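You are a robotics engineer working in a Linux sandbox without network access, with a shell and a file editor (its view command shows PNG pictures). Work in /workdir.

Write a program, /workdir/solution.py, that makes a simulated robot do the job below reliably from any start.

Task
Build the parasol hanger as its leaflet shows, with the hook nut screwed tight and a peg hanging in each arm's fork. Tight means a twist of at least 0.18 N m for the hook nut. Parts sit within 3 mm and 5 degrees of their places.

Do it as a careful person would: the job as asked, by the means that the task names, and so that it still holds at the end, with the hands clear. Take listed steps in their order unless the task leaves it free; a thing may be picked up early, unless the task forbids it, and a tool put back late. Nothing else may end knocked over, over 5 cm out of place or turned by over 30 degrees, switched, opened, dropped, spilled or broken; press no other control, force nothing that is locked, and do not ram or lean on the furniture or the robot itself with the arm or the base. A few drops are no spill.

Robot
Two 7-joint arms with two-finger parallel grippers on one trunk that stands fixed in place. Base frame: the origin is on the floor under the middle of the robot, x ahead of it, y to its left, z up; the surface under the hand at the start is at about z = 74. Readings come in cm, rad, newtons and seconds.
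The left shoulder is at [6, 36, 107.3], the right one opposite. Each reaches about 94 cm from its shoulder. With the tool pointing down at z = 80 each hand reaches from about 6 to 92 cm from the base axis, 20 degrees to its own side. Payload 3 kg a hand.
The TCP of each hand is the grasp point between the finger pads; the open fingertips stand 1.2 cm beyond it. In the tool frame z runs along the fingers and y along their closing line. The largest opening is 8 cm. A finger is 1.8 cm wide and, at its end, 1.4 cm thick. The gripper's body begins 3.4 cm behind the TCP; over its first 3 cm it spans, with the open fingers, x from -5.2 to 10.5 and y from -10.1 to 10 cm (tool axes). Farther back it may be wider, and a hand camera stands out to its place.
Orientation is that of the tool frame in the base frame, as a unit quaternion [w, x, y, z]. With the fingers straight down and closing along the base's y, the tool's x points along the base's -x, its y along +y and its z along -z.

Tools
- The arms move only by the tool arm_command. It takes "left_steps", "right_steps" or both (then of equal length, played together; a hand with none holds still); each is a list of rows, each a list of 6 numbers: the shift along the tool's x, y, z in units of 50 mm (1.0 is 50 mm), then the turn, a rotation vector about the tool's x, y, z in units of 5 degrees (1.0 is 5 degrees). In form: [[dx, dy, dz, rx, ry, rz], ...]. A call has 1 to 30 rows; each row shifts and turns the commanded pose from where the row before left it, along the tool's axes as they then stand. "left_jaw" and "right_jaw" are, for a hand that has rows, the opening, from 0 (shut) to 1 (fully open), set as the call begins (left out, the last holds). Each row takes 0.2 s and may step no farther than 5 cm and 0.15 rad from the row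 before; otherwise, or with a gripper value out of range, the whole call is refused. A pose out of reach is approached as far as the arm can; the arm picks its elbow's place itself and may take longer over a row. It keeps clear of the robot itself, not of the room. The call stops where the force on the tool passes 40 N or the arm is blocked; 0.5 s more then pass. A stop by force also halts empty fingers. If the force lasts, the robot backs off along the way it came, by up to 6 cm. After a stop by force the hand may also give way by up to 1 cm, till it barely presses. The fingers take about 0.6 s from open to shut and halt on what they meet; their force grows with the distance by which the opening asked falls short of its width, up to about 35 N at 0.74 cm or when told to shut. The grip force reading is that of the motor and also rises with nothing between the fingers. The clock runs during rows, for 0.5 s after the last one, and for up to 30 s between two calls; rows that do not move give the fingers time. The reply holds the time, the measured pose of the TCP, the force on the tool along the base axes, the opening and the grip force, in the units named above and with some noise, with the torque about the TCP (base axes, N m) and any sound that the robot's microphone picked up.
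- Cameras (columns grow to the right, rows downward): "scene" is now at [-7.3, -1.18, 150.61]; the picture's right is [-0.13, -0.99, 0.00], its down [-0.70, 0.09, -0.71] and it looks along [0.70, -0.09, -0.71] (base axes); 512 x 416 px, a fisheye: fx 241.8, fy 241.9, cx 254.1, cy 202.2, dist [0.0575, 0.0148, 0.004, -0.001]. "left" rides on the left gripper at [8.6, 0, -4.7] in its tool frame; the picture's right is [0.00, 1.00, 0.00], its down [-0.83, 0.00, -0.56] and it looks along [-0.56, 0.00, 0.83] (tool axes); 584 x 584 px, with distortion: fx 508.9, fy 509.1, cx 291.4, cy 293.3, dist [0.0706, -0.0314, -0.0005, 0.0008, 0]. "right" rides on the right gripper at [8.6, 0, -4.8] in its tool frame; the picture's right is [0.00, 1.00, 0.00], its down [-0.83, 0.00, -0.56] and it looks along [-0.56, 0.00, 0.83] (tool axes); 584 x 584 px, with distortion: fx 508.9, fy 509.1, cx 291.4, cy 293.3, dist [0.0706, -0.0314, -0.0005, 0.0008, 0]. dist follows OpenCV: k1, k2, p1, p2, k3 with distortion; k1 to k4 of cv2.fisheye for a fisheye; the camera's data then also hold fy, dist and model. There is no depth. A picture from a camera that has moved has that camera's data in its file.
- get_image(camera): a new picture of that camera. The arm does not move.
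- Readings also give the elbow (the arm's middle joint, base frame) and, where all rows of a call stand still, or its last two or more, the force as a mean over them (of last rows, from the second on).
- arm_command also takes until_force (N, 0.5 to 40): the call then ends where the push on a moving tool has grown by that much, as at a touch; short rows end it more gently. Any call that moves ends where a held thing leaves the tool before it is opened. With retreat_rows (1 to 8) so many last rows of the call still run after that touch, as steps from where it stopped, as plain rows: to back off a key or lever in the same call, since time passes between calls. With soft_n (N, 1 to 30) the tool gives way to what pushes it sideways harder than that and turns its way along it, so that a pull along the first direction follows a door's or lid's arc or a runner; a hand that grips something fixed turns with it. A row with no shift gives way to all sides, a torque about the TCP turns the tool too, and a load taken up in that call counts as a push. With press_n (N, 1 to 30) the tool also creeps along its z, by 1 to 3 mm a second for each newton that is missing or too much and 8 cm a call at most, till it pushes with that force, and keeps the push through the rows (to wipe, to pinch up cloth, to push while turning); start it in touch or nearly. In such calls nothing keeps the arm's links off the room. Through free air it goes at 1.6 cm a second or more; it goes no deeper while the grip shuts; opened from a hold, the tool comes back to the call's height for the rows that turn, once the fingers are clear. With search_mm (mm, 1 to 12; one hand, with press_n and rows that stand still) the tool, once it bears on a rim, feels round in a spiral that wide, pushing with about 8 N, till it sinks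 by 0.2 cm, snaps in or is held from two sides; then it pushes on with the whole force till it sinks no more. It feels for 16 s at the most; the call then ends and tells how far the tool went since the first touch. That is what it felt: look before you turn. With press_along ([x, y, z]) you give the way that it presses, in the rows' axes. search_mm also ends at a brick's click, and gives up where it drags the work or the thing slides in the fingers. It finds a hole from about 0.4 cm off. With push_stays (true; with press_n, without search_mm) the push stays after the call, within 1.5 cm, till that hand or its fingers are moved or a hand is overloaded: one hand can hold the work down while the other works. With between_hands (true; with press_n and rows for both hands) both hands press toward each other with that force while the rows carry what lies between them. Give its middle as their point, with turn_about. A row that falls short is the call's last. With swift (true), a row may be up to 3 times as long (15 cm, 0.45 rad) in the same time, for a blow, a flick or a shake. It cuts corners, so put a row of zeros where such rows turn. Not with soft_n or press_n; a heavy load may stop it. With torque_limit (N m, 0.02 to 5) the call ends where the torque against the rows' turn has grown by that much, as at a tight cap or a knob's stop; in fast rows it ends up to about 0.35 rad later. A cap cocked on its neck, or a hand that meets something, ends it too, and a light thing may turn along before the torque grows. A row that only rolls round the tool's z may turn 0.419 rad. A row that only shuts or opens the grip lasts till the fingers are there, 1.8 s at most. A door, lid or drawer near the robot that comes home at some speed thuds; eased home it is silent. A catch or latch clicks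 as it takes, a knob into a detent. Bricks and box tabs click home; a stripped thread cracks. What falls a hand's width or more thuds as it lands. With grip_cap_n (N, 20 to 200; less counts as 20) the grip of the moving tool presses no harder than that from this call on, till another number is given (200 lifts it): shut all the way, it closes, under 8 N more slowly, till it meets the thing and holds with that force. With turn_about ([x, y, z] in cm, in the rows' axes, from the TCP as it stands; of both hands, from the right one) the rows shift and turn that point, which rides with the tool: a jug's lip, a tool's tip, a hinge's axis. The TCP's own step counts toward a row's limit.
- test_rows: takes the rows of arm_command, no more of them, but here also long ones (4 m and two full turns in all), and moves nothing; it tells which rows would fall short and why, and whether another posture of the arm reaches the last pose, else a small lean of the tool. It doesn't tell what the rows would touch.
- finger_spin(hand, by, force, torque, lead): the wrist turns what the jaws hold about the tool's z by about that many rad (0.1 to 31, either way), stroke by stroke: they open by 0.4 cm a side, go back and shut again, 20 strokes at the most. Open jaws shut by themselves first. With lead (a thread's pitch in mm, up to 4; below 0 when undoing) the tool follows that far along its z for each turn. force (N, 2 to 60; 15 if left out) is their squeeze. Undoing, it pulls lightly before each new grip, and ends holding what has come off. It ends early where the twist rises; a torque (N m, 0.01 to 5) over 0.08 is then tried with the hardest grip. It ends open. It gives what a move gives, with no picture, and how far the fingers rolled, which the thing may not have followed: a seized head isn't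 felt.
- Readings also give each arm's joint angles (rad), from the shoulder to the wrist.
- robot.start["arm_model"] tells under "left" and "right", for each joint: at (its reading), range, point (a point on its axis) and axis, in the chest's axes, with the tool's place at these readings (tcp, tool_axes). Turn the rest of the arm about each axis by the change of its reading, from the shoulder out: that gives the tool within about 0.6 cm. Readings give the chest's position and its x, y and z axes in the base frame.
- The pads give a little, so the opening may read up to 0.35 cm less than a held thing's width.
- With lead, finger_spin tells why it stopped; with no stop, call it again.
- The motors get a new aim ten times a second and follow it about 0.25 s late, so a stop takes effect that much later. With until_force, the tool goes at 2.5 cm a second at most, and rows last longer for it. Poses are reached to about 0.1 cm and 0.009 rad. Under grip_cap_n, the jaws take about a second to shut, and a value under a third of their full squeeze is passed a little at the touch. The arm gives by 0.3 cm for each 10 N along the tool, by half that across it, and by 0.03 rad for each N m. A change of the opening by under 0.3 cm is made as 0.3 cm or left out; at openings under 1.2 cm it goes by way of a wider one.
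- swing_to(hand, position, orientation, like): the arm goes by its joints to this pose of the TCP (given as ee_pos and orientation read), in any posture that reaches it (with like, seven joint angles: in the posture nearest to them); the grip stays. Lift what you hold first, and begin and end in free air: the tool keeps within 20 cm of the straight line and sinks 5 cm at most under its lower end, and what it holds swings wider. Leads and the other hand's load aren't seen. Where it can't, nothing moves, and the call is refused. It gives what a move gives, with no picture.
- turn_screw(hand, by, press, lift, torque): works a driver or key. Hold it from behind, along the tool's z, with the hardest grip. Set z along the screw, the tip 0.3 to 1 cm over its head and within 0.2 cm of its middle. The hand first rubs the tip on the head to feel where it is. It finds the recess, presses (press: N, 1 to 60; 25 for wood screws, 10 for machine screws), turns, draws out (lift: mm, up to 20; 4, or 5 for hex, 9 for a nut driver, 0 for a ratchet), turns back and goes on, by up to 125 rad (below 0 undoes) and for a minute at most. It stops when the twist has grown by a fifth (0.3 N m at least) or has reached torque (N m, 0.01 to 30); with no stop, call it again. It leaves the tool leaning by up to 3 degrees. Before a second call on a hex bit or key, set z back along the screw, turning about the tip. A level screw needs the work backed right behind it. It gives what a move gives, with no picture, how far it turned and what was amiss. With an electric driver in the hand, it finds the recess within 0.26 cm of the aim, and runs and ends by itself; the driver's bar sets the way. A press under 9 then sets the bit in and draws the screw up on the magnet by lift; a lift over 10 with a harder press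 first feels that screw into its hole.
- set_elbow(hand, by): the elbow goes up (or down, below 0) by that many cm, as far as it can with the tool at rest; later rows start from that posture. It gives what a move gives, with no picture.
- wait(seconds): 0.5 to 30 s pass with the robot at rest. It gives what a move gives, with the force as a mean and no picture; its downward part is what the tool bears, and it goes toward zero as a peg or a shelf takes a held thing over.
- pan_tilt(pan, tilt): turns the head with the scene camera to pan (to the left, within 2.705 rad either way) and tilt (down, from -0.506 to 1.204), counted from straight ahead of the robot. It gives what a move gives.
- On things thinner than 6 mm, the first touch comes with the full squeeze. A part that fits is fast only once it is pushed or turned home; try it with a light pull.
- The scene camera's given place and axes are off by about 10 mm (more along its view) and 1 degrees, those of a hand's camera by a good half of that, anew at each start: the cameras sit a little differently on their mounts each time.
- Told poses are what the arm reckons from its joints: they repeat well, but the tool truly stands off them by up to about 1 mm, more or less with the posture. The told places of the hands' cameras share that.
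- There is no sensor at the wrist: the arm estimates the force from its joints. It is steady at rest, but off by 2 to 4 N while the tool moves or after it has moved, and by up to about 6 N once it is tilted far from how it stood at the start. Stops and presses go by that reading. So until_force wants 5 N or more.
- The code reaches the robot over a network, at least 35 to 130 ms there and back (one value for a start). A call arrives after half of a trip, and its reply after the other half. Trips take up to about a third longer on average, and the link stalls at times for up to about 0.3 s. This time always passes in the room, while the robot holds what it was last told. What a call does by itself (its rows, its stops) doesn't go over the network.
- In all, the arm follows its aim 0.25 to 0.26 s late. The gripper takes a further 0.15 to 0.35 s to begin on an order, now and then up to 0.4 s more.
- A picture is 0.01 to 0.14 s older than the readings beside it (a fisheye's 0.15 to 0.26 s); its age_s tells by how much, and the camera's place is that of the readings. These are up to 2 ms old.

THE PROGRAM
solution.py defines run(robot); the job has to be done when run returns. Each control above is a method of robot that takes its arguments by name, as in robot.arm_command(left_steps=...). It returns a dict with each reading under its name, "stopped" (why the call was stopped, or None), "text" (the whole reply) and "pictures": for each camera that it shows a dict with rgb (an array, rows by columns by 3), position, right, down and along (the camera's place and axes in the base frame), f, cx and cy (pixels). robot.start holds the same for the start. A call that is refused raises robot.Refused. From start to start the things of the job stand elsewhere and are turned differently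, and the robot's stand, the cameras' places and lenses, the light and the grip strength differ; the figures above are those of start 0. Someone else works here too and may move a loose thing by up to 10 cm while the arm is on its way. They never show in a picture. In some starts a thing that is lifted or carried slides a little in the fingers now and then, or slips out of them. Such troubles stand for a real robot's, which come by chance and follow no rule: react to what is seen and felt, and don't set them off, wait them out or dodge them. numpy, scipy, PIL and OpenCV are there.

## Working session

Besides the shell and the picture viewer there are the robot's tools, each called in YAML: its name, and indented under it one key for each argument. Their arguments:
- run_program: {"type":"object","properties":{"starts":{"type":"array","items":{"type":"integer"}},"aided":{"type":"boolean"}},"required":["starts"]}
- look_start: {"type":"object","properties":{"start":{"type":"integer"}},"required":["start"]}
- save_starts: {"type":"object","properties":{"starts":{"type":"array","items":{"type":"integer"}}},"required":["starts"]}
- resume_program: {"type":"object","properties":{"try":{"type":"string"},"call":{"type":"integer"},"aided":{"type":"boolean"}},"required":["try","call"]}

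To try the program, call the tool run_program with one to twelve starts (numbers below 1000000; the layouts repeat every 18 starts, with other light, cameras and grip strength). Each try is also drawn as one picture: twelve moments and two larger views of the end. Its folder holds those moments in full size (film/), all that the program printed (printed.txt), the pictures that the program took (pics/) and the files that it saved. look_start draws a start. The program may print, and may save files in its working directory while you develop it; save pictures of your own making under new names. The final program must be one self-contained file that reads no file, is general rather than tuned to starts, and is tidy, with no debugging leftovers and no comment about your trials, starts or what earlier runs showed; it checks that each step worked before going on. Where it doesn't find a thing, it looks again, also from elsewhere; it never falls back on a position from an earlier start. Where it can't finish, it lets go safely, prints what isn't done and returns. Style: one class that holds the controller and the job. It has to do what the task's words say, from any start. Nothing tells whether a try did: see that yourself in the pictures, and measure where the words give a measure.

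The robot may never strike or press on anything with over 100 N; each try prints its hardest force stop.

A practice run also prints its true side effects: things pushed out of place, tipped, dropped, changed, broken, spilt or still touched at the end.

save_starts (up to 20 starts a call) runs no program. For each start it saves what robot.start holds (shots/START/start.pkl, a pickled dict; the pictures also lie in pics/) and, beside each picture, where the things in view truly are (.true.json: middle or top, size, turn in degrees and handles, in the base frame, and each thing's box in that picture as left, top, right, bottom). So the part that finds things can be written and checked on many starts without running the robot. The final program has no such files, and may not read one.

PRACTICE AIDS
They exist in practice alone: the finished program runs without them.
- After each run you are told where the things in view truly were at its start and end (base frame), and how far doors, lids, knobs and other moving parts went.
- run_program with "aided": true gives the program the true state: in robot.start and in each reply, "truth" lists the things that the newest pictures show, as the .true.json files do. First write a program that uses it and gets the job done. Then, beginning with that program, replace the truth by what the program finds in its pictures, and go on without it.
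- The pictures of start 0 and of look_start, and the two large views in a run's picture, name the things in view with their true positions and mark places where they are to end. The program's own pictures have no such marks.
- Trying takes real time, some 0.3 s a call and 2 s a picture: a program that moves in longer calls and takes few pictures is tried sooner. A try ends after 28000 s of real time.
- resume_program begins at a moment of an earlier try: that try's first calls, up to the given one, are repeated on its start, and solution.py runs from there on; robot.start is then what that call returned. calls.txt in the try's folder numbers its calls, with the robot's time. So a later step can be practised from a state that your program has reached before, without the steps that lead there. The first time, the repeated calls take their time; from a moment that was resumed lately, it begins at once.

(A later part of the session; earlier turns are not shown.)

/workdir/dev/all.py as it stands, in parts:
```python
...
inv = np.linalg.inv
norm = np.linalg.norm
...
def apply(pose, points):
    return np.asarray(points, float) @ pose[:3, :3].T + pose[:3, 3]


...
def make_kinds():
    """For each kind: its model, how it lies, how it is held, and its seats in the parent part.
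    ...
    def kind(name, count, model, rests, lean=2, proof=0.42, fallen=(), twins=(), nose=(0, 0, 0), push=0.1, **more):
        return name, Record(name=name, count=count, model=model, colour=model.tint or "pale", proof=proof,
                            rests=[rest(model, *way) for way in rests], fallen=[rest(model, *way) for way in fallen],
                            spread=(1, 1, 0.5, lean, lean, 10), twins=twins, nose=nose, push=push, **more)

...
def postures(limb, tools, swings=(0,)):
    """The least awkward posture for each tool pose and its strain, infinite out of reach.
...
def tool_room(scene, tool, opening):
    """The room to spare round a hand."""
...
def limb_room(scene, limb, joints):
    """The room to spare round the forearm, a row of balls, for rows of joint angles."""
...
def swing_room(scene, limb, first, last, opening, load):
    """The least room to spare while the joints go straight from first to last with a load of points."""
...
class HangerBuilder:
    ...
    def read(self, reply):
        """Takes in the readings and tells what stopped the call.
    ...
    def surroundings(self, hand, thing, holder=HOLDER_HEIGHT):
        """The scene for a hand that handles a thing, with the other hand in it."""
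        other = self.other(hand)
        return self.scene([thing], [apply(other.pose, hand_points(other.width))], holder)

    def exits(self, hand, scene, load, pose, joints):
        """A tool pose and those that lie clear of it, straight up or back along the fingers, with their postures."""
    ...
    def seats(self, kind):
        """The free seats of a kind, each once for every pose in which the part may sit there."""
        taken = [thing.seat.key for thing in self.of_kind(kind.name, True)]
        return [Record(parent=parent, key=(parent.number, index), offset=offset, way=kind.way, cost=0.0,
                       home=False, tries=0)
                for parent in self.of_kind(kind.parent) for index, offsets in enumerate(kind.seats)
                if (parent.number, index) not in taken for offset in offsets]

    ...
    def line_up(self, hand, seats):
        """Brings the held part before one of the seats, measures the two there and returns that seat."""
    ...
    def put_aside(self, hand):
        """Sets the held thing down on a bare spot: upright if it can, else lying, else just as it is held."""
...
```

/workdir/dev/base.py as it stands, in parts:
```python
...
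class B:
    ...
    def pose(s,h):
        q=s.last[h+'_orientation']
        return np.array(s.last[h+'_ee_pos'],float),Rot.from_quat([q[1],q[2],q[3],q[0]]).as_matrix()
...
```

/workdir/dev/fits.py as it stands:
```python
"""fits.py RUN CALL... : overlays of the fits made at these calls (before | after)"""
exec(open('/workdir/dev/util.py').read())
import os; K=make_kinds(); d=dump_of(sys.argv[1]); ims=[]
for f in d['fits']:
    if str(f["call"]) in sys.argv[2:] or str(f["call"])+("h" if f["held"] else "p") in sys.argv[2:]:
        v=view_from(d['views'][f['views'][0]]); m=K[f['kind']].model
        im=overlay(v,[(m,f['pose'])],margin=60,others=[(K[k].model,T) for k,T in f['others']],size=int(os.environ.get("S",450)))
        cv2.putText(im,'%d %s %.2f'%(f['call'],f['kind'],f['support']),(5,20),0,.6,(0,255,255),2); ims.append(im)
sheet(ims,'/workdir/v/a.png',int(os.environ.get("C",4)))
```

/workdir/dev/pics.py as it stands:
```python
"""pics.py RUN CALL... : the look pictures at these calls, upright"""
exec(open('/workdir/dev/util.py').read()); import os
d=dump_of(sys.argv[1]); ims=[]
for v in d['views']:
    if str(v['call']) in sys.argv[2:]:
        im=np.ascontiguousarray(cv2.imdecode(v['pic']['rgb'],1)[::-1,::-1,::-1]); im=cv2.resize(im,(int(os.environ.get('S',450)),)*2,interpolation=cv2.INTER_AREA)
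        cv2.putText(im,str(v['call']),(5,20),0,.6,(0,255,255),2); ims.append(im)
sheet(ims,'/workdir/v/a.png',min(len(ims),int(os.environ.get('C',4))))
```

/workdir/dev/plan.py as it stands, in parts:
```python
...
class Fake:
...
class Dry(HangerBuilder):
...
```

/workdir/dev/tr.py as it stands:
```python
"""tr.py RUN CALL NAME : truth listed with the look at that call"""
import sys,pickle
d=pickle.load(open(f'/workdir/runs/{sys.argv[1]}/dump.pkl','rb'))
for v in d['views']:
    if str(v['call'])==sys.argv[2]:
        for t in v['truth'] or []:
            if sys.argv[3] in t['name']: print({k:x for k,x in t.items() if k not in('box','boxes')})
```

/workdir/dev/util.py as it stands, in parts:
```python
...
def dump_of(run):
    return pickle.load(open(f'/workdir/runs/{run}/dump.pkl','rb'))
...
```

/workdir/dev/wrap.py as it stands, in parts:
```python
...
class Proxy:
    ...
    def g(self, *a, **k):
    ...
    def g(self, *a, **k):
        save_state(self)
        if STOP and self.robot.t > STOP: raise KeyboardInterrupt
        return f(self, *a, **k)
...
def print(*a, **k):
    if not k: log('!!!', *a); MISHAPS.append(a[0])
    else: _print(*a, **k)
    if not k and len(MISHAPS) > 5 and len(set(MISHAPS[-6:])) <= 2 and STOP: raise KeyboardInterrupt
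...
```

```bash
cd /workdir; cat > dev/err.py <<'E'
"""err.py RUN... : errors of the before-grasp measurements against the truth"""
exec(open('/workdir/dev/util.py').read()); K=make_kinds(); from collections import defaultdict
E=defaultdict(list)
for run in sys.argv[1:]:
    d=dump_of(run)
    for f in d['fits']:
        if f['held'] or tuple(f['spread'])!=K[f['kind']].spread or f['support']<K[f['kind']].proof: continue
        m=K[f['kind']].model; tr=[t for t in d['views'][f['views'][0]]['truth'] or [] if 'centre' in t]
        c=apply(f['pose'],m.middle); t=min(tr,key=lambda t:norm(t['centre']-c))
        if norm(t['centre']-c)<2: E[f['kind']].append([*(apply(f['before'],m.middle)-t['centre']),*(c-t['centre']),f['support'],int(run.split('start')[1]),f['call']])
for k,e in E.items():
    e=np.array(e); print(k,len(e),'mean',e[:,:6].mean(0).round(2),'sd',e[:,:6].std(0).round(2))
    for r in e[np.argsort(-norm(e[:,3:6]-np.median(e[:,3:6],0),axis=1))[:4]]: print('    ',r.round(2))
E
python3 dev/err.py $(ls runs | grep 018_); python3 dev/tr.py 018_start14 75 arm | grep "59\.\|58\."; S=450 C=4 python3 dev/fits.py 018_start14 76 75; cp v/a.png v/b1.png;  S=450 C=4 python3 dev/fits.py 018_start13 54 55 132 133 ; python3 -c "
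import cv2,numpy as np
I=[cv2.imread(f) for f in ('v/b1.png','v/a.png')];W=max(i.shape[1] for i in I)
cv2.imwrite('v/a.png',np.vstack([cv2.copyMakeBorder(i,0,0,0,W-i.shape[1],0) for i in I]))"
```

```text
arm 115 mean [-0.01  0.02  0.18 -0.02  0.03  0.19] sd [0.11 0.11 0.18 0.11 0.17 0.1 ]
     [  0.02  -0.16  -0.14  -0.08   1.34  -0.04   0.44   9.   357.  ]
     [ 0.01 -0.17 -0.22 -0.12 -0.32  0.37  0.9   1.   73.  ]
     [  0.26   0.03   0.8    0.12  -0.09  -0.15   0.65   9.   340.  ]
     [  0.19  -0.01   0.41   0.26   0.05   0.38   0.84  11.   256.  ]
peg 45 mean [ 0.03 -0.05 -0.04 -0.02 -0.   -0.02] sd [0.11 0.16 0.18 0.08 0.13 0.09]
     [  -0.2    -0.81    0.09   -0.24   -0.18   -0.19    0.6    14.   1028.  ]
     [  0.13  -0.12  -0.14  -0.01  -0.29   0.02   0.65   1.   913.  ]
     [  0.07  -0.11  -0.26  -0.04  -0.27  -0.05   0.68   1.   887.  ]
     [  -0.07   -0.14   -0.25   -0.2    -0.14    0.08    0.52   16.   1074.  ]
hub 13 mean [ 0.04  0.    0.12 -0.   -0.    0.09] sd [0.11 0.04 0.04 0.07 0.07 0.06]
     [-0.07 -0.02  0.14 -0.02 -0.18  0.13  0.71  0.   91.  ]
     [  0.    -0.01   0.06  -0.13   0.08  -0.     0.74  11.   134.  ]
     [  0.22   0.03   0.2   -0.08  -0.     0.24   0.72  16.   286.  ]
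     [  0.2   -0.06   0.09   0.09   0.09   0.06   0.76   2.   173.  ]
disc 13 mean [ 0.01 -0.02  0.15  0.02 -0.03 -0.08] sd [0.09 0.07 0.08 0.08 0.08 0.1 ]
     [ -0.01   0.11   0.35  -0.14  -0.13  -0.29   0.73  13.   345.  ]
     [ -0.01   0.06   0.16   0.09   0.09   0.12   0.89  16.   574.  ]
     [  0.08  -0.12   0.13   0.05  -0.23  -0.12   0.89  11.   435.  ]
     [ -0.13  -0.08   0.14  -0.12  -0.01  -0.     0.7    0.   489.  ]
post 8 mean [ 0.06  0.01  0.06 -0.   -0.05  0.01] sd [0.1  0.06 0.04 0.07 0.07 0.06]
     [  0.15   0.     0.05   0.14  -0.03   0.     0.82   2.   146.  ]
     [  0.2   -0.01   0.17  -0.01  -0.13   0.13   0.81  16.   171.  ]
     [ -0.03   0.02   0.07  -0.04   0.07  -0.02   0.82  14.   159.  ]
     [ -0.06   0.04   0.01  -0.12  -0.07   0.     0.71   0.   174.  ]
nut 28 mean [ 0.01 -0.01  0.02 -0.01 -0.01  0.11] sd [0.11 0.06 0.12 0.12 0.09 0.09]
     [  0.28   0.13   0.14   0.28   0.1    0.19   0.6   13.   724.  ]
     [ -0.02  -0.05  -0.09  -0.21  -0.1    0.26   0.35  11.   864.  ]
     [  0.22   0.02   0.1    0.12   0.21   0.1    0.6   13.   223.  ]
     [ -0.03   0.04  -0.01  -0.25  -0.07   0.06   0.37  14.   548.  ]
```

View /workdir/v/a.png

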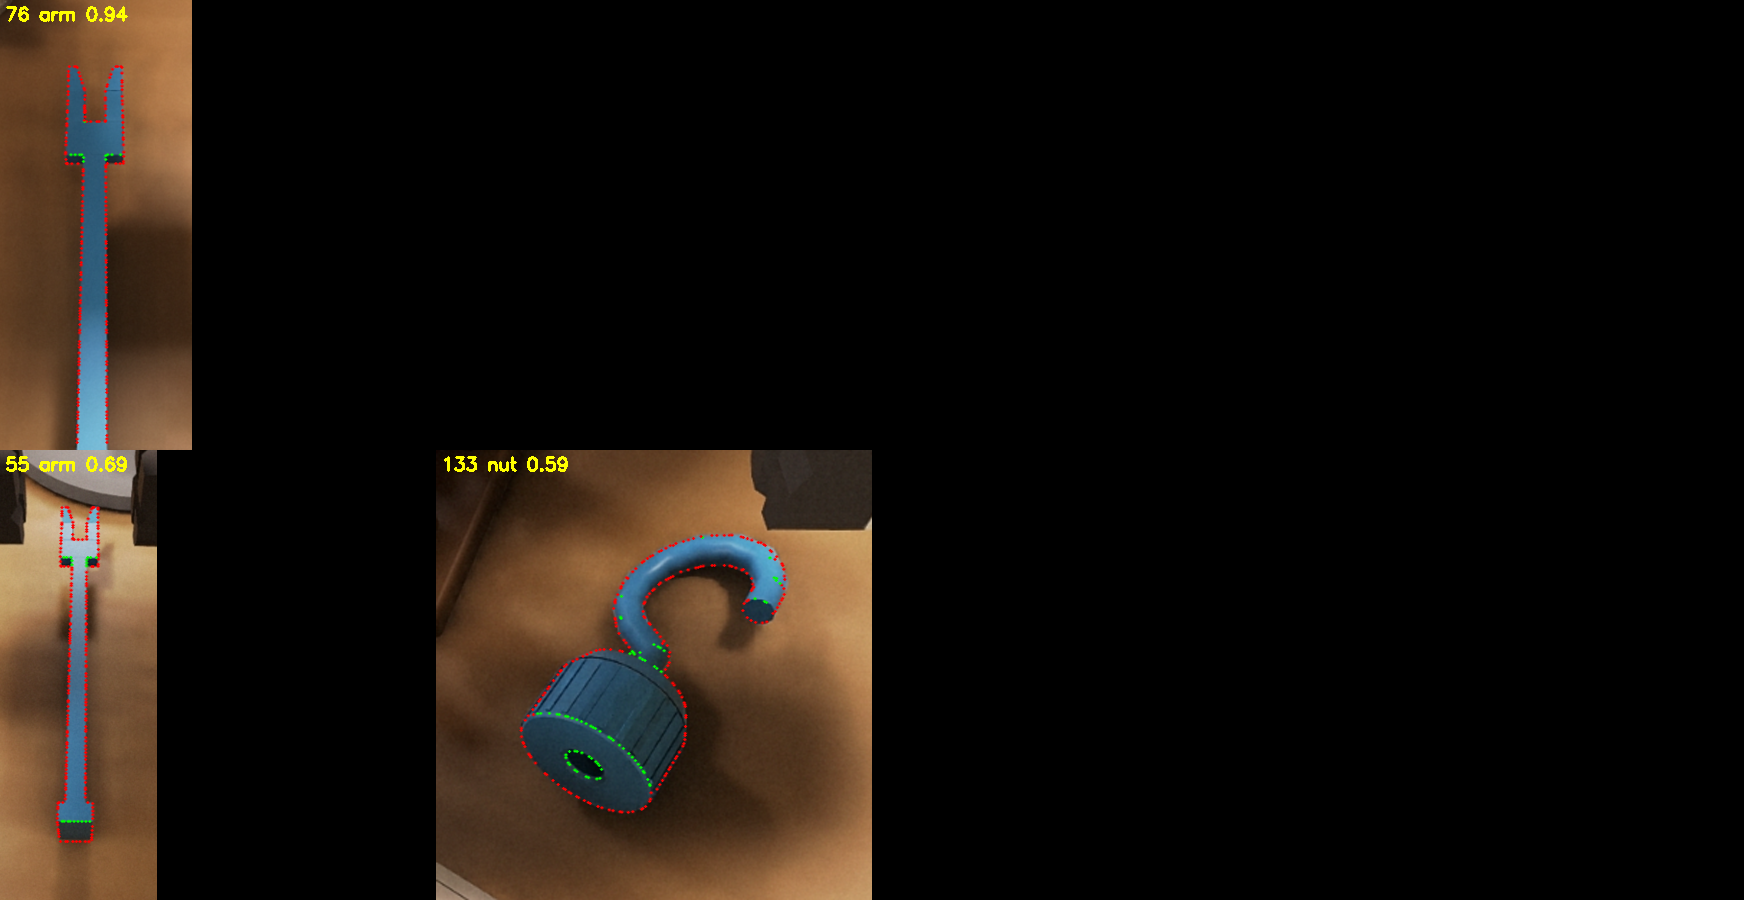

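```bash
cd /workdir; python3 dev/tr.py 018_start13 55 "" | cut -c1-170 | head -12; dev/lg 018_start13 49 58 200;  dev/lg 018_start13 127 136 200 | grep -v "^ #"; dev/lg 018_start14 70 80 200 | grep -v "^ #"; dev/lg 018_start9 110 120 200 | grep -v "^ #"; S=584 python3 dev/pics.py 018_start13 55; cp v/a.png v/b1.png; S=584 python3 dev/pics.py 018_start2 436;  python3 -c "
import cv2,numpy as np
cv2.imwrite('v/a.png',np.hstack([cv2.imread(f) for f in ('v/b1.png','v/a.png')]))"
```

```text
{'name': 'parasol post', 'centre': [81.2, 3.1, 83.1], 'size': [3.2, 3.2, 18.2], 'yaw': -178.0, 'tilt': 0, 'foot_top_z': [74.0, 92.2]}
{'name': 'parasol hub', 'centre': [65.3, 28.8, 75.2], 'size': [5.9, 5.9, 2.4], 'yaw': 5.0, 'tilt': 0, 'foot_top_z': [74.0, 76.4]}
{'name': 'parasol arm', 'centre': [52.2, 3.6, 75.1], 'size': [14.2, 1.6, 2.2], 'yaw': -176.0, 'tilt': 0, 'foot_top_z': [74.0, 76.2]}
{'name': 'parasol arm', 'centre': [78.7, 13.3, 75.1], 'size': [14.2, 1.6, 2.2], 'yaw': 10.0, 'tilt': 0, 'foot_top_z': [74.0, 76.2]}
{'name': 'parasol arm', 'centre': [65.3, 15.1, 75.9], 'size': [14.2, 1.6, 2.2], 'yaw': 90.0, 'tilt': 0, 'foot_top_z': [74.8, 77.0]}
{'name': 'hanging peg', 'centre': [79.0, -36.9, 78.6], 'size': [2.1, 1.5, 7.6], 'yaw': -80.0, 'tilt': 0, 'foot_top_z': [74.8, 82.4]}
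{'name': 'parasol arm', 'centre': [53.2, -8.7, 75.1], 'size': [14.2, 1.6, 2.2], 'yaw': 9.0, 'tilt': 0, 'foot_top_z': [74.0, 76.2]}
{'name': 'hanging peg', 'centre': [79.7, -41.0, 78.6], 'size': [2.1, 1.5, 7.6], 'yaw': -80.0, 'tilt': 0, 'foot_top_z': [74.8, 82.4]}
{'name': 'parasol arm', 'centre': [59.4, -35.7, 75.9], 'size': [14.2, 1.6, 2.2], 'yaw': 89.0, 'tilt': 0, 'foot_top_z': [74.8, 77.0]}
{'name': 'hanging peg', 'centre': [81.9, -27.9, 78.6], 'size': [2.1, 1.5, 7.6], 'yaw': -80.0, 'tilt': 0, 'foot_top_z': [74.8, 82.4]}
{'name': 'parasol arm', 'centre': [40.4, -24.5, 75.1], 'size': [14.2, 1.6, 2.2], 'yaw': 105.0, 'tilt': 0, 'foot_top_z': [74.0, 76.2]}
{'name': 'parasol arm', 'centre': [67.7, -33.8, 75.9], 'size': [14.2, 1.6, 2.2], 'yaw': -132.0, 'tilt': 0, 'foot_top_z': [74.8, 77.0]}
 #50 70.7 l 1 {'left_jaw': 1.0} [66.9, -0.66, 107.19] F [-2.8, 1.5, -1.5] Tz 0.25 w 8.0 
> take_stock (12)
 STOCK table 74.04 leaflet[89.91 -7.83 74.09|-0.0 0.0 -3.5] foot[71.13 -8.95 74.07|-0.2 -0.0 89.9] arm[72.56 -28.45 74.77|0.7 -0.5 -131.7] arm[49.07 -26.93 74.12|0.1 0.3 74.7] arm[71.73 12.14 74.01|0.
CHECKPOINT 50
> clear_way
> restage (101)
 = direct_plan (101) -> plan(arm[46.41 -9.91 75.42|0.3 3.1 9.7] left [4.00 0.00 2.15|180.0 0.0 180.0] cost 1.2 None) 11.3s
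> grasp left arm[46.41 -9.91 75.42|0.3 3.1 9.7] grip[4.00 0.00 2.15|180.0 0.0 180.0] [0.00 0.00 7.00|0.0 0.0 0.0]
 #52 125.0 l 1 {'left_jaw': 0.3} [66.9, -0.66, 107.19] F [-2.7, 1.4, -1.1] Tz 0.25 w 2.35 
 #53 126.9 swing l [50.46, -9.22, 84.35] F [-1.5, 0.4, 0.2] Tz -0.03 w 2.35 dq 0.01
 = measure arm[46.41 -9.91 75.42|0.3 3.1 9.7] -> fit[46.07 -9.90 74.37|-0.6 1.0 9.7] sup 0.69 n312
 #56 129.2 l 1 [50.09, -9.16, 80.69] F [-1.5, 1.0, -0.8] Tz -0.09 w 2.35 
 #57 131.8 l 9 {'uf': 8} [50.18, -9.2, 77.21] F [-3.1, 1.4, 1.0] Tz -0.05 w 2.37 STOP9
 #58 132.9 l 3 [49.86, -9.1, 83.43] F [-2.8, -0.3, -0.8] Tz -0.03 w 2.35 
!!! Mishap: the arm was missed by the fingers
CHECKPOINT 58
> confirm arm[49.43 13.30 73.94|0.2 0.2 -134.9] 
 = measure arm[49.43 13.30 73.94|0.2 0.2 -134.9] -> fit[49.32 13.22 74.10|0.4 -0.2 -135.0] sup 0.90 n252
> restage (20)
 = direct_plan (20) -> None 1.8s
 = passing_plan (20) -> plan(nut[85.88 -19.44 75.76|-99.7 -11.3 92.6] right [0.48 -1.08 0.81|-180.0 79.8 -66.0] cost 10.0 ('[0.00 0.00 6.00|180.0 0.0 0.0]', '[52.00 -9.61 86.66|-37.2 -15.1 -18.9]')) 1
> grasp right nut[85.88 -19.44 75.76|-99.7 -11.3 92.6] grip[0.48 -1.08 0.81|-180.0 79.8 -66.0] [0.00 0.00 7.00|0.0 0.0 0.0]
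 = measure nut[85.88 -19.44 75.76|-99.7 -11.3 92.6] -> fit[85.75 -19.29 75.80|-101.3 -11.1 92.6] sup 0.59 n376
> confirm disc[28.05 13.75 74.03|-0.1 -0.1 -0.2] 
 = measure disc[28.05 13.75 74.03|-0.1 -0.1 -0.2] -> fit[28.06 13.76 73.85|0.2 -0.3 -0.0] sup 0.83 n323
> restage (42)
 = direct_plan (42) -> plan(arm[65.84 8.31 74.22|0.5 -0.1 -177.0] left [12.00 0.00 2.15|180.0 -0.1 180.0] cost 1.7 None) 2.0s
> grasp left arm[65.84 8.31 74.22|0.5 -0.1 -177.0] grip[12.00 0.00 2.15|180.0 -0.1 180.0] [0.00 0.00 7.00|0.0 0.0 0.0]
 = measure arm[65.84 8.31 74.22|0.5 -0.1 -177.0] -> fit[65.95 8.29 74.27|0.5 0.6 -177.0] sup 0.94 n295
> confirm peg[44.26 27.14 74.10|-0.3 -0.1 -90.1] 
 = measure peg[44.26 27.14 74.10|-0.3 -0.1 -90.1] -> fit[44.11 27.46 73.93|0.4 -1.0 -91.0] sup 0.61 n296
> restage (60)
 = direct_plan (60) -> plan(arm[80.87 12.55 74.00|1.2 -0.1 -93.8] right [12.07 0.00 3.02|180.0 -15.3 180.0] cost 9.3 None) 3.8s
> grasp right arm[80.87 12.55 74.00|1.2 -0.1 -93.8] grip[12.07 0.00 3.02|180.0 -15.3 180.0] [0.00 0.00 7.00|0.0 0.0 0.0]
 = measure arm[80.87 12.55 74.00|1.2 -0.1 -93.8] -> fit[80.65 12.66 74.41|0.9 1.1 -93.7] sup 0.69 n513
```

View /workdir/v/a.png

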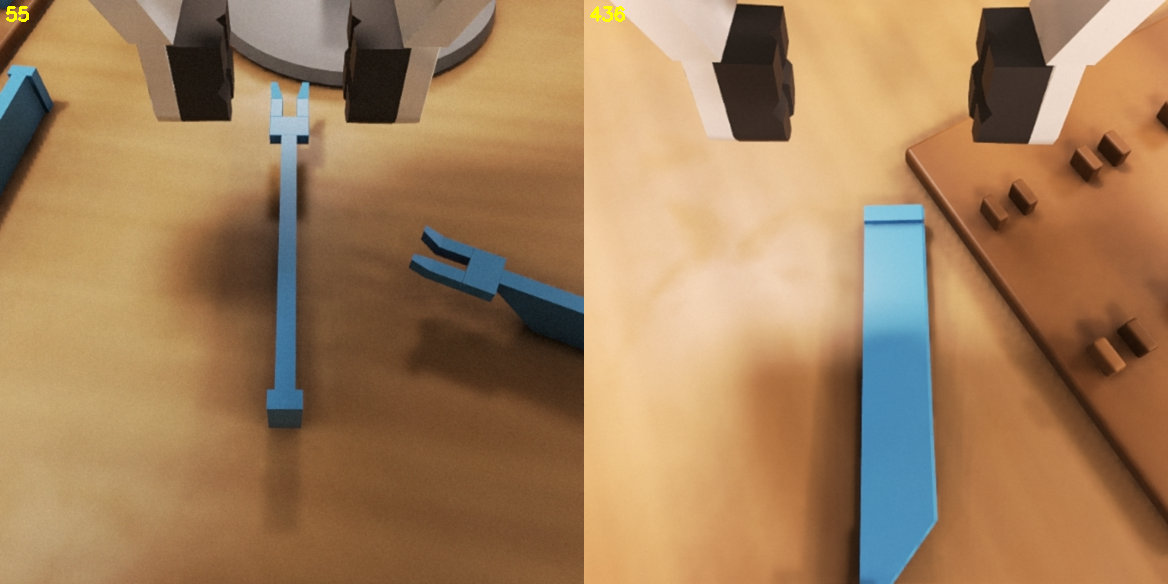

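```bash
cd /workdir; cat > dev/state.py <<'E'
"""helpers to load a run's checkpoint into the dry builder"""
import sys; A=sys.argv[1:]; sys.argv=sys.argv[:1]; exec(open('/workdir/dev/plan.py').read()); n=0
def load(run,call):
    class Up(pickle.Unpickler):
        def persistent_load(s,n): return K[n]
    b=Dry.__new__(Dry); vars(b).update(Up(open(f'/workdir/runs/{run}/state_{call}.pkl','rb')).load()); b.kinds=K; b.out=['']
    r=b.robot=Fake.__new__(Fake); r.short=0
    r.L,r.q,r.T,r.w=({h.name:getattr(h,a) for h in b.hands} for a in('limb','joints','pose','width'))
    return b
def why_route(b,h,g):
    sc=b.surroundings(h,h.held); load=apply(inv(h.grip.pose), h.held.kind.model.skin[::2]) if h.held else np.array([(0,0,-2)])
    (q,),(c,)=postures(h.limb,[g]); print(h.name,'from',h.pose[:3,3],'goal',g[:3,3],'z',g[:3,2],'x',g[:3,0],'cost',c,'q',q,'now',h.joints)
    e1=b.exits(h,sc,load,h.pose,h.joints); e2=b.exits(h,sc,load,g,q)
    print(' out',[e[0] for e in e1],'in',[e[0] for e in e2])
    print(' room at in',[round(swing_room(sc,h.limb,e[2],e[2],h.width,load),1) for e in e2],'out',[round(swing_room(sc,h.limb,e[2],e[2],h.width,load),1) for e in e1])
    print(' limb',[limb_room(sc,h.limb,e[2][None]).round(1)[0] for e in e2],'tool',[round(tool_room(sc,e[1],h.width),1) for e in e2])
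    print(' best swing',max(swing_room(sc,h.limb,a[2],e[2],h.width,load) for a in e1 for e in e2))
E
cat > /tmp/r.py <<'E'
exec(open('/workdir/dev/state.py').read())
b=load('018_start9',359); h=b.hands[0]; print('other',b.hands[1].pose[:3,3])
Dry.travel=lambda s,h,g,d=True:(why_route(s,h,g),1/0)
try: b.put_aside(h)
except ZeroDivisionError: pass
b=load('018_start1',1269); h=b.hands[1]; print('other',b.hands[0].pose[:3,3])
try: b.line_up(h,b.seats(K['peg']))
except ZeroDivisionError: pass
E
python3 /tmp/r.py
```

```text
0.8232431411743164
other [43.95  1.58 99.63]
left from [ 45.    25.03 119.04] goal [ 42.99  -10.6    82.544] z [-0.008  0.    -1.   ] x [ 1.    -0.    -0.008] cost 0.00010318832026724086 q [ 0.909  0.514 -0.01   2.043  0.019  0.589 -2.257] now [ 0.258 -0.487  0.012  2.251  0.005  1.379  0.267]
 out [0, 4, 8, 13, 19, 26] in [0, 4]
 room at in [np.float64(-5.1), np.float64(-1.7)] out [3, 3, 3, 3, 3, 3]
 limb [np.float64(-5.1), np.float64(-1.7)] tool [np.float64(-0.4), np.float64(-0.4)]
 best swing -1.6565538526147938
other [ 27.98  49.99 115.94]
right from [ 45.03 -24.97 119.03] goal [83.341 13.001 96.136] z [ 0.561  0.312 -0.766] x [0.673 0.367 0.642] cost 0.8448793481919874 q [ 0.582  1.215 -0.035  0.675 -0.028  0.555 -3.043] now [ 0.267 -0.487  0.007  2.253  0.003  1.377  0.272]
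 out [0, 4, 8, 13, 19, 26] in [0, 4]
 room at in [np.float64(0.8), np.float64(1.2)] out [3, 3, 3, 3, 3, 3]
 limb [np.float64(1.9), np.float64(5.5)] tool [3, 3]
 best swing 1.2124248598599772
```

```bash
cd /workdir; dev/lg 018_start14 368 379 170 | grep -v "wait"; echo; grep -n "misplacement arm" runs/018_start14/log.txt | awk '{print $(NF-3),$(NF-2),$(NF-1)}' | tr '\n' ';'; echo;  dev/lg 018_start13 1326 1335 170; echo; dev/lg 018_start14 968 975 170; echo;  dev/lg 018_start13 264 273 170
```

```text
 #368 689.2 l 1 {'left_jaw': 0.0} [61.05, -9.32, 91.63] F [0.4, -0.9, 0.2] Tz 0.01 w 0.49 
> push_home left
 = misplacement arm[61.00 -5.30 89.66|-0.4 2.2 -90.1] -> 0.14 0.32 2.7 0.0s
 #369 690.2 l 2 {'uf': 8} [61.09, -9.39, 91.53] F [0.1, -1.3, 4.7] Tz -0.1 w 0.49 
 = misplacement arm[61.08 -5.30 89.55|-0.5 2.4 -90.2] -> 0.16 0.21 2.9 0.0s
> release left [0.00 0.00 5.00|0.0 0.0 0.0]
 #370 691.8 l 1 {'left_jaw': 0.3} [61.11, -9.37, 91.54] F [-0.2, -0.6, 0.5] Tz 0.02 w 2.4 
 #371 693.0 l 3 [61.06, -9.29, 96.16] F [0.2, -1.0, -2.2] Tz -0.18 w 2.4 
 = measure hub[61.01 -3.94 89.01|-0.5 0.5 -0.1] -> fit[61.00 -3.97 89.02|-0.3 0.5 -0.2] sup 0.82 n1102
> confirm arm[61.00 -5.46 89.35|-0.5 -0.3 -90.2] 
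 = measure arm[61.00 -5.46 89.35|-0.5 -0.3 -90.2] -> fit[61.03 -5.29 89.65|-0.4 2.5 -90.1] sup 0.83 n313
 = misplacement arm[61.03 -5.29 89.65|-0.4 2.5 -90.1] -> 0.18 0.30 2.9 0.0s
CHECKPOINT 373
> add arm
 = direct_plan (25) -> plan(arm[33.15 -14.18 73.95|-1.3 -2.0 -140.2] left [4.00 0.00 2.15|180.0 0.0 180.0] cost 0.5 None) 0.1s
> grasp left arm[33.15 -14.18 73.95|-1.3 -2.0 -140.2] grip[4.00 0.00 2.15|180.0 0.0 180.0] [0.00 0.00 7.00|0.0 0.0 0.0]
 #375 698.0 l 1 {'left_jaw': 0.3} [61.1, -9.31, 96.24] F [-0.3, -1.1, -2.0] Tz -0.19 w 2.4 
 #376 699.9 swing l [30.17, -16.72, 87.25] F [0.8, 0.0, -0.8] Tz -0.07 w 2.4 dq 0.01
 #377 702.3 l 9 {'uf': 10} [30.14, -16.73, 83.19] F [0.0, -0.8, 0.2] Tz 0.02 w 2.4 
 = measure arm[33.15 -14.18 73.95|-1.3 -2.0 -140.2] -> fit[32.33 -13.32 74.09|0.3 -3.5 -140.1] sup 0.26 n432
!!! Mishap: the arm is not where it was
CHECKPOINT 379

0.12 1.10 2.7;0.12 1.10 2.7;0.18 0.07 2.8;0.14 0.25 2.7;0.08 1.13 0.9;0.08 1.13 0.9;0.05 0.02 1.0;0.20 0.33 3.3;0.20 0.32 3.3;0.19 0.27 3.7;0.15 0.27 2.9;0.16 0.32 3.1;0.21 0.28 3.1;0.15 0.26 2.9;0.17 1.19 2.1;0.17 1.19 2.1;0.10 0.08 2.2;0.13 0.19 2.6;0.13 1.21 2.8;0.13 1.21 2.8;0.12 0.07 2.9;0.07 0.11 1.5;0.11 1.17 0.7;0.11 1.17 0.7;0.07 -0.04 0.8;0.17 0.25 3.1;0.15 0.31 3.3;0.09 0.12 3.5;0.16 0.29 2.8;0.14 0.32 2.7;0.16 0.21 2.9;0.18 0.30 2.9;0.06 1.21 0.7;0.06 1.21 0.7;0.01 0.03 0.9;0.06 0.12 1.4;0.08 1.22 0.8;0.08 1.22 0.8;0.07 0.07 0.8;0.13 0.26 1.9;0.11 1.08 3.9;0.11 1.08 3.9;0.13 -0.02 3.7;0.08 0.26 1.9;
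 #1326 2555.8 r 4 [81.84, -27.7, 115.65] F [2.9, 3.5, 0.1] Tz -0.06 w 1.33 
 REFUSED swing_to it found no way there; nothing moved
 #1327 2557.6 r 5 [78.76, -35.6, 99.44] F [4.2, 2.3, -0.7] Tz 0.08 w 1.33 
 REFUSED swing_to it found no way there; nothing moved
 #1328 2559.8 r 4 [75.68, -43.51, 109.23] F [2.9, 2.2, -2.2] Tz -0.04 w 1.33 
 REFUSED swing_to it found no way there; nothing moved
 #1329 2561.5 r 5 [81.97, -27.66, 108.7] F [2.5, 2.3, -0.9] Tz -0.1 w 1.33 
 REFUSED swing_to it found no way there; nothing moved
 #1330 2562.7 r 2 [81.93, -27.63, 115.68] F [3.0, 1.1, -1.6] Tz -0.03 w 1.33 
 REFUSED swing_to it found no way there; nothing moved
 #1331 2565.0 r 5 [77.35, -39.25, 104.0] F [1.7, 2.6, -2.4] Tz 0.01 w 1.33 
 REFUSED swing_to it found no way there; nothing moved
 #1332 2566.1 r 2 [75.61, -43.58, 109.26] F [3.6, 2.6, -1.5] Tz -0.06 w 1.33 
 REFUSED swing_to it found no way there; nothing moved
 #1333 2567.7 r 5 [81.89, -27.66, 115.67] F [1.1, 0.8, -2.2] Tz -0.16 w 1.33 
 REFUSED swing_to it found no way there; nothing moved
 #1334 2569.3 r 5 [75.61, -43.46, 109.28] F [3.1, 2.6, -2.7] Tz -0.14 w 1.33 
 REFUSED swing_to it found no way there; nothing moved
 #1335 2572.1 r 5 [81.93, -27.62, 102.62] F [3.1, 1.1, -0.7] Tz 0.04 w 0.0 stopped in row 5 (right hand): the held thing left the tool; the commanded pose is now the meas
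!!! Mishap: the peg slipped out of the right hand
CHECKPOINT 1335

 #968 1778.0 r 4 [72.02, -32.39, 104.15] F [-0.4, 0.3, -1.1] Tz -0.04 w 1.36 
 REFUSED swing_to it found no way there; nothing moved
 #969 1779.5 r 4 [69.55, -20.19, 102.8] F [-0.9, -0.7, -1.3] Tz -0.14 w 1.36 
 REFUSED swing_to it found no way there; nothing moved
 #970 1781.0 r 4 [69.55, -20.25, 115.73] F [1.3, 0.2, -1.2] Tz 0.05 w 1.36 
 REFUSED swing_to it found no way there; nothing moved
 #971 1782.8 r 5 [71.19, -28.55, 99.63] F [-0.5, -1.0, -1.4] Tz -0.09 w 1.36 
 REFUSED swing_to it found no way there; nothing moved
 #972 1784.3 r 4 [72.94, -36.85, 109.42] F [0.0, -0.3, -0.3] Tz -0.07 w 1.36 
 REFUSED swing_to it found no way there; nothing moved
 #973 1786.0 r 5 [69.56, -20.23, 108.78] F [-0.2, -0.4, -1.5] Tz -0.04 w 1.36 
 REFUSED swing_to it found no way there; nothing moved
 #974 1787.2 r 2 [69.58, -20.22, 115.79] F [-0.6, 0.1, -1.8] Tz -0.17 w 1.36 
 REFUSED swing_to it found no way there; nothing moved
 #975 1788.9 r 5 [71.87, -31.4, 105.13] F [0.0, -1.1, -1.4] Tz 0.01 w 0.0 stopped in row 5 (right hand): the held thing left the tool; the commanded pose is now the measu
!!! Mishap: the peg slipped out of the right hand
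CHECKPOINT 975

> clear_way
> restage (2)
 = direct_plan (2) -> None 0.1s
 = passing_plan (2) -> None 0.3s
 = direct_plan (2) -> plan(nut[85.42 -18.81 75.79|-100.9 0.7 95.3] right [0.08 -1.04 5.00|74.6 -58.8 -162.2] cost 6.4 None) 0.4s
> grasp right nut[85.42 -18.81 75.79|-100.9 0.7 95.3] grip[0.08 -1.04 5.00|74.6 -58.8 -162.2] [0.00 0.00 7.00|0.0 0.0 0.0]
 #265 682.7 r 1 {'right_jaw': np.float64(0.675)} [48.28, -16.76, 118.27] F [0.3, 2.0, -3.8] Tz -0.01 w 5.41 
 #266 684.9 swing r [80.32, -19.25, 82.89] F [-0.6, 0.4, 0.1] Tz 0.03 w 5.41 dq 0.01
 = measure nut[85.42 -18.81 75.79|-100.9 0.7 95.3] -> fit[85.18 -18.86 75.88|-100.7 -0.3 95.6] sup 0.56 n439
 #269 687.9 r 1 [80.07, -19.22, 80.12] F [0.4, 1.4, -1.2] Tz -0.04 w 5.41 
 #270 690.3 r 9 {'uf': 8} [80.09, -19.32, 75.89] F [1.1, 1.3, 1.0] Tz 0.02 w 5.41 
 #271 692.0 r 1 {'right_jaw': 0.0} [80.09, -19.31, 75.88] F [1.1, 1.3, 1.1] Tz 0.02 w 3.73 
 #272 693.5 r 5 [80.07, -19.28, 82.86] F [0.2, 0.8, 0.2] Tz -0.2 w 3.73 
> set_down right (54)
 #273 695.5 swing r [55.12, 9.02, 85.51] F [6.3, -7.6, -3.6] Tz 0.19 w 0.0 stopped (right hand): the held thing left the tool; the commanded pose is now the measured one 
!!! Mishap: the nut slipped out of the right hand
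CHECKPOINT 273
```

```bash
cd /workdir; for c in 199 604 785; do dev/lg 018_start16 $((c-9)) $c 190 | grep -E "grasp|measure|STOP|jaw': 0.0|!!!"; echo; done; dev/lg 018_start16 686 696 170; echo; dev/lg 018_start1 690 716 170 | grep -E "grasp|measure|STOP|jaw': 0.0|!!!|plan"
```

```text
 = measure nut[94.25 28.63 75.89|-100.1 -10.5 5.0] -> fit[94.26 28.84 76.17|-101.2 -11.9 6.5] sup 0.62 n368
 #197 483.5 l 1 {'left_jaw': 0.0} [93.51, 38.59, 76.18] F [-0.5, -2.8, 2.8] Tz 0.14 w 0.0 
!!! Mishap: the nut was missed by the fingers

 = measure nut[93.08 29.35 75.85|-99.2 -9.3 -3.4] -> fit[92.98 29.56 75.87|-99.4 -10.7 -3.5] sup 0.67 n414
 #602 1269.3 l 1 {'left_jaw': 0.0} [93.54, 36.37, 76.21] F [-0.2, -1.8, 0.2] Tz 0.15 w 0.0 
!!! Mishap: the nut was missed by the fingers

> grasp left nut[88.35 36.53 75.92|101.3 0.3 148.6] grip[0.11 1.25 4.96|-46.2 -46.1 126.9] [0.00 0.00 7.00|0.0 0.0 0.0]
 = measure nut[88.35 36.53 75.92|101.3 0.3 148.6] -> fit[88.29 36.78 75.98|100.5 1.9 148.1] sup 0.64 n410
 #783 1663.1 l 1 {'left_jaw': 0.0} [90.88, 41.17, 76.36] F [0.6, -2.9, -0.8] Tz 0.12 w 0.96 
!!! Mishap: the nut was missed by the fingers

> take_stock (10)
 = measure arm[67.05 4.79 89.13|0.3 0.1 -45.7] -> fit[67.22 4.94 89.28|0.2 -0.5 -43.0] sup 0.83 n275
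 = measure arm[66.02 7.36 89.14|-0.2 -0.3 89.3] -> fit[66.09 7.51 89.37|-0.6 0.3 92.1] sup 0.89 n225
 = measure arm[64.50 5.88 89.13|-0.3 0.2 179.3] -> fit[64.56 5.97 89.32|-0.5 -0.1 -178.4] sup 0.88 n161
 = measure arm[67.08 6.91 89.14|0.1 -0.3 44.3] -> fit[67.14 7.19 89.43|0.4 -0.5 46.2] sup 0.78 n270
 = measure arm[65.98 4.36 89.13|0.2 0.3 -90.7] -> fit[66.20 4.53 89.39|0.3 0.3 -88.9] sup 0.87 n229
 = measure arm[64.96 6.94 89.14|-0.3 -0.1 134.3] -> fit[64.96 7.12 89.30|-0.3 0.2 136.7] sup 0.67 n261
 = measure arm[67.50 5.85 89.14|0.3 -0.2 -0.7] -> fit[67.65 6.13 89.42|0.3 -0.5 1.6] sup 0.85 n162
 = measure arm[64.93 4.82 89.13|-0.1 0.3 -135.7] -> fit[65.06 4.84 89.39|0.6 0.2 -133.6] sup 0.85 n265
 STOCK table 74.11 leaflet[86.12 5.36 74.12|-0.0 0.0 -1.2] foot[66.04 5.94 73.86|0.3 -0.2 -0.7] post[66.04 5.93 75.01|-0.2 -0.3 89.3]* arm[67.05 4.79 89.13|0.3 0.1 -45.7]
CHECKPOINT 686
> add nut
 = direct_plan (0) -> None 0.0s
 = passing_plan (20) -> None 1.2s
> restage (20)
 = direct_plan (20) -> None 1.6s
 = passing_plan (20) -> None 0.9s
 = direct_plan (20) -> plan(nut[90.82 31.31 76.04|-100.8 1.5 -31.6] left [-0.03 -2.12 1.00|-90.0 0.0 -49.6] cost 8.2 None) 0.7s
 #688 1462.8 swing r [27.98, -50.04, 115.96] F [0.7, 0.0, 0.1] Tz -0.04 w 7.99 dq 0.00
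> grasp left nut[90.82 31.31 76.04|-100.8 1.5 -31.6] grip[-0.03 -2.12 1.00|-90.0 0.0 -49.6] [0.00 0.00 7.00|0.0 0.0 0.0]
 #689 1464.7 l 1 {'left_jaw': np.float64(0.45)} [28.01, 50.04, 115.98] F [-0.4, -1.3, 0.9] Tz -0.02 w 3.63 
 #690 1469.1 swing l [91.6, 32.46, 84.91] F [0.5, -2.1, 1.2] Tz 0.25 w 3.63 dq 0.03
 = measure nut[90.82 31.31 76.04|-100.8 1.5 -31.6] -> fit[90.74 31.52 76.16|-102.4 -1.2 -32.1] sup 0.62 n287
 #693 1472.0 l 1 [91.48, 32.8, 82.18] F [0.0, -3.7, 0.0] Tz 0.31 w 3.63 
 #694 1474.4 l 9 {'uf': 8} [91.47, 32.76, 78.02] F [0.2, -2.4, 1.9] Tz 0.35 w 3.63 
 #695 1475.6 l 1 {'left_jaw': 0.0} [91.46, 32.73, 78.09] F [-0.4, -3.6, 2.8] Tz 0.27 w 1.92 
 #696 1476.7 l 5 [91.53, 32.73, 80.92] F [-0.2, -2.9, -1.2] Tz 0.27 w 0.0 stopped in row 3 (left hand): the held thing left the tool; the commanded pose is now the measur
!!! Mishap: the nut slipped out of the left hand
CHECKPOINT 696

 = measure_load nut[44.40 10.54 87.41|-64.7 19.1 173.8] -> fit[44.44 10.64 87.53|-66.9 18.2 173.7] sup 0.48 n501
> grasp right nut[44.44 10.64 87.53|-66.9 18.2 173.7] grip[0.00 0.00 6.00|180.0 0.0 180.0] [-1.56 -6.31 2.61|0.0 0.0 0.0]
 = measure nut[44.39 10.61 87.40|-66.4 18.3 173.9] -> fit[44.59 10.02 87.45|65.9 -19.6 -3.9] sup 0.51 n301
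!!! Mishap: the nut needs another grip than was planned
 = measure_load nut[36.09 21.86 85.28|-126.5 -10.7 -82.5] -> fit[36.20 21.93 85.36|-126.8 -11.3 -81.7] sup 0.47 n504
 #703 1479.1 l 11 {'uf': 6} [36.96, 21.79, 78.24] F [-0.4, -0.3, 0.9] Tz 0.24 w 2.85 STOP11
 = measure nut[36.05 21.77 78.36|-126.3 -10.7 -82.2] -> fit[36.23 21.89 77.52|-120.6 -9.2 -85.0] sup 0.44 n386
 = direct_plan (0) -> None 0.0s
 = passing_plan (45) -> plan(nut[36.23 21.89 77.81|-120.6 -9.2 -85.0] right [0.04 -0.17 0.75|0.0 59.8 102.0] cost 0.5 ('[0.00 0.00 6.00|180.0 0.0 180.0]', '[36.00 -0.56 8
> grasp right nut[36.23 21.89 77.81|-120.6 -9.2 -85.0] grip[0.04 -0.17 0.75|0.0 59.8 102.0] [0.00 0.00 7.00|0.0 0.0 0.0]
 = measure nut[36.23 21.89 77.81|-120.6 -9.2 -85.0] -> fit[35.46 21.77 76.35|-122.4 -9.5 -84.8] sup 0.29 n301
!!! Mishap: the nut is not where it was
```

```bash
cd /workdir; for r in runs/018_*; do echo $r $(awk '/^   #/{n=substr($1,2)+0} /REFUSED/{printf "%d ", n}' $r/log.txt | cut -c1-150); done; grep -h CHECKPOINT runs/018_start13/log.txt | tr '\n' ' ' | sed 's/CHECKPOINT//g'; grep -h CHECKPOINT runs/018_start14/log.txt | tr '\n' ' ' | sed 's/CHECKPOINT//g'; echo; grep -h "misplacement peg" runs/018_start1[346]/log.txt | awk '{print $(NF-3),$(NF-2),$(NF-1)}' | awk 'NR%3==0' | tr '\n' ';'
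```

```text
runs/018_start0 96 96 96 97 98
runs/018_start1 761 762 763 764 765 765 766 766 767 767 768 768 769 769 770 770 787 1083 1084 1085 1086 1111 1112 1113 1114 1115 1115 1116 1117 1118 1119 1120 1121 11
runs/018_start11 463 463 464 464 464 465 465 466 466 467 467 468 468 469 469
runs/018_start13 854 855 856 857 858 859 860 861 862 863 864 865 866 867 868 869 870 871 872 873 874 875 876 877 878 879 880 881 882 883 884 885 886 887 888 889 890 89
runs/018_start14 798 799 935 936 937 938 939 940 941 942 943 944 945 946 947 948 949 950 951 952 953 954 955 956 957 958 959 960 961 962 963 964 965 966 967 968 969 97
runs/018_start16 553 553 554 1140 1141 1142 1143 1144 1145 1146 1147 1148 1149 1150 1151 1152 1153 1154 1155 1156 1157 1158 1159 1187 1188 1189 1189 1190 1190 1191 119
runs/018_start2 400 400
runs/018_start9
 0  50  58  92  138  173  183  218  228  263  273  308  380  403  432  455  479  504  529  553  577  602  615  628  652  719  737  762  789  817  844  941  972  1065  1078  1113  1129  1142  1177  1192  1208  1243  1274  1288  1335  1370  1406  1422  1434  1469  1500  0  50  81  115  176  202  224  249  263  276  300  324  347  360  373  379  414  439  464  503  528  574  632  647  673  701  728  760  786  814  842  854  889  926  975  1010  1040  1053  1088  1113 
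0.07 -0.03 1.2;0.04 -0.02 0.6;0.12 -0.10 1.9;0.19 -0.06 0.5;0.09 -0.10 0.8;0.16 -0.02 0.5;0.16 -0.25 0.9;0.06 0.67 0.6;0.04 0.68 0.9;0.31 0.76 4.3;0.10 0.65 1.7;0.07 0.68 1.1;0.04 0.74 1.8;0.14 0.75 0.5;0.06 0.63 1.5;0.07 0.71 1.8;0.07 0.64 0.9;0.08 0.77 2.6;0.22 0.85 2.1;0.05 0.70 1.8;0.14 0.61 0.8;0.01 0.75 1.3;0.09 0.50 2.3;0.13 0.67 0.3;
```

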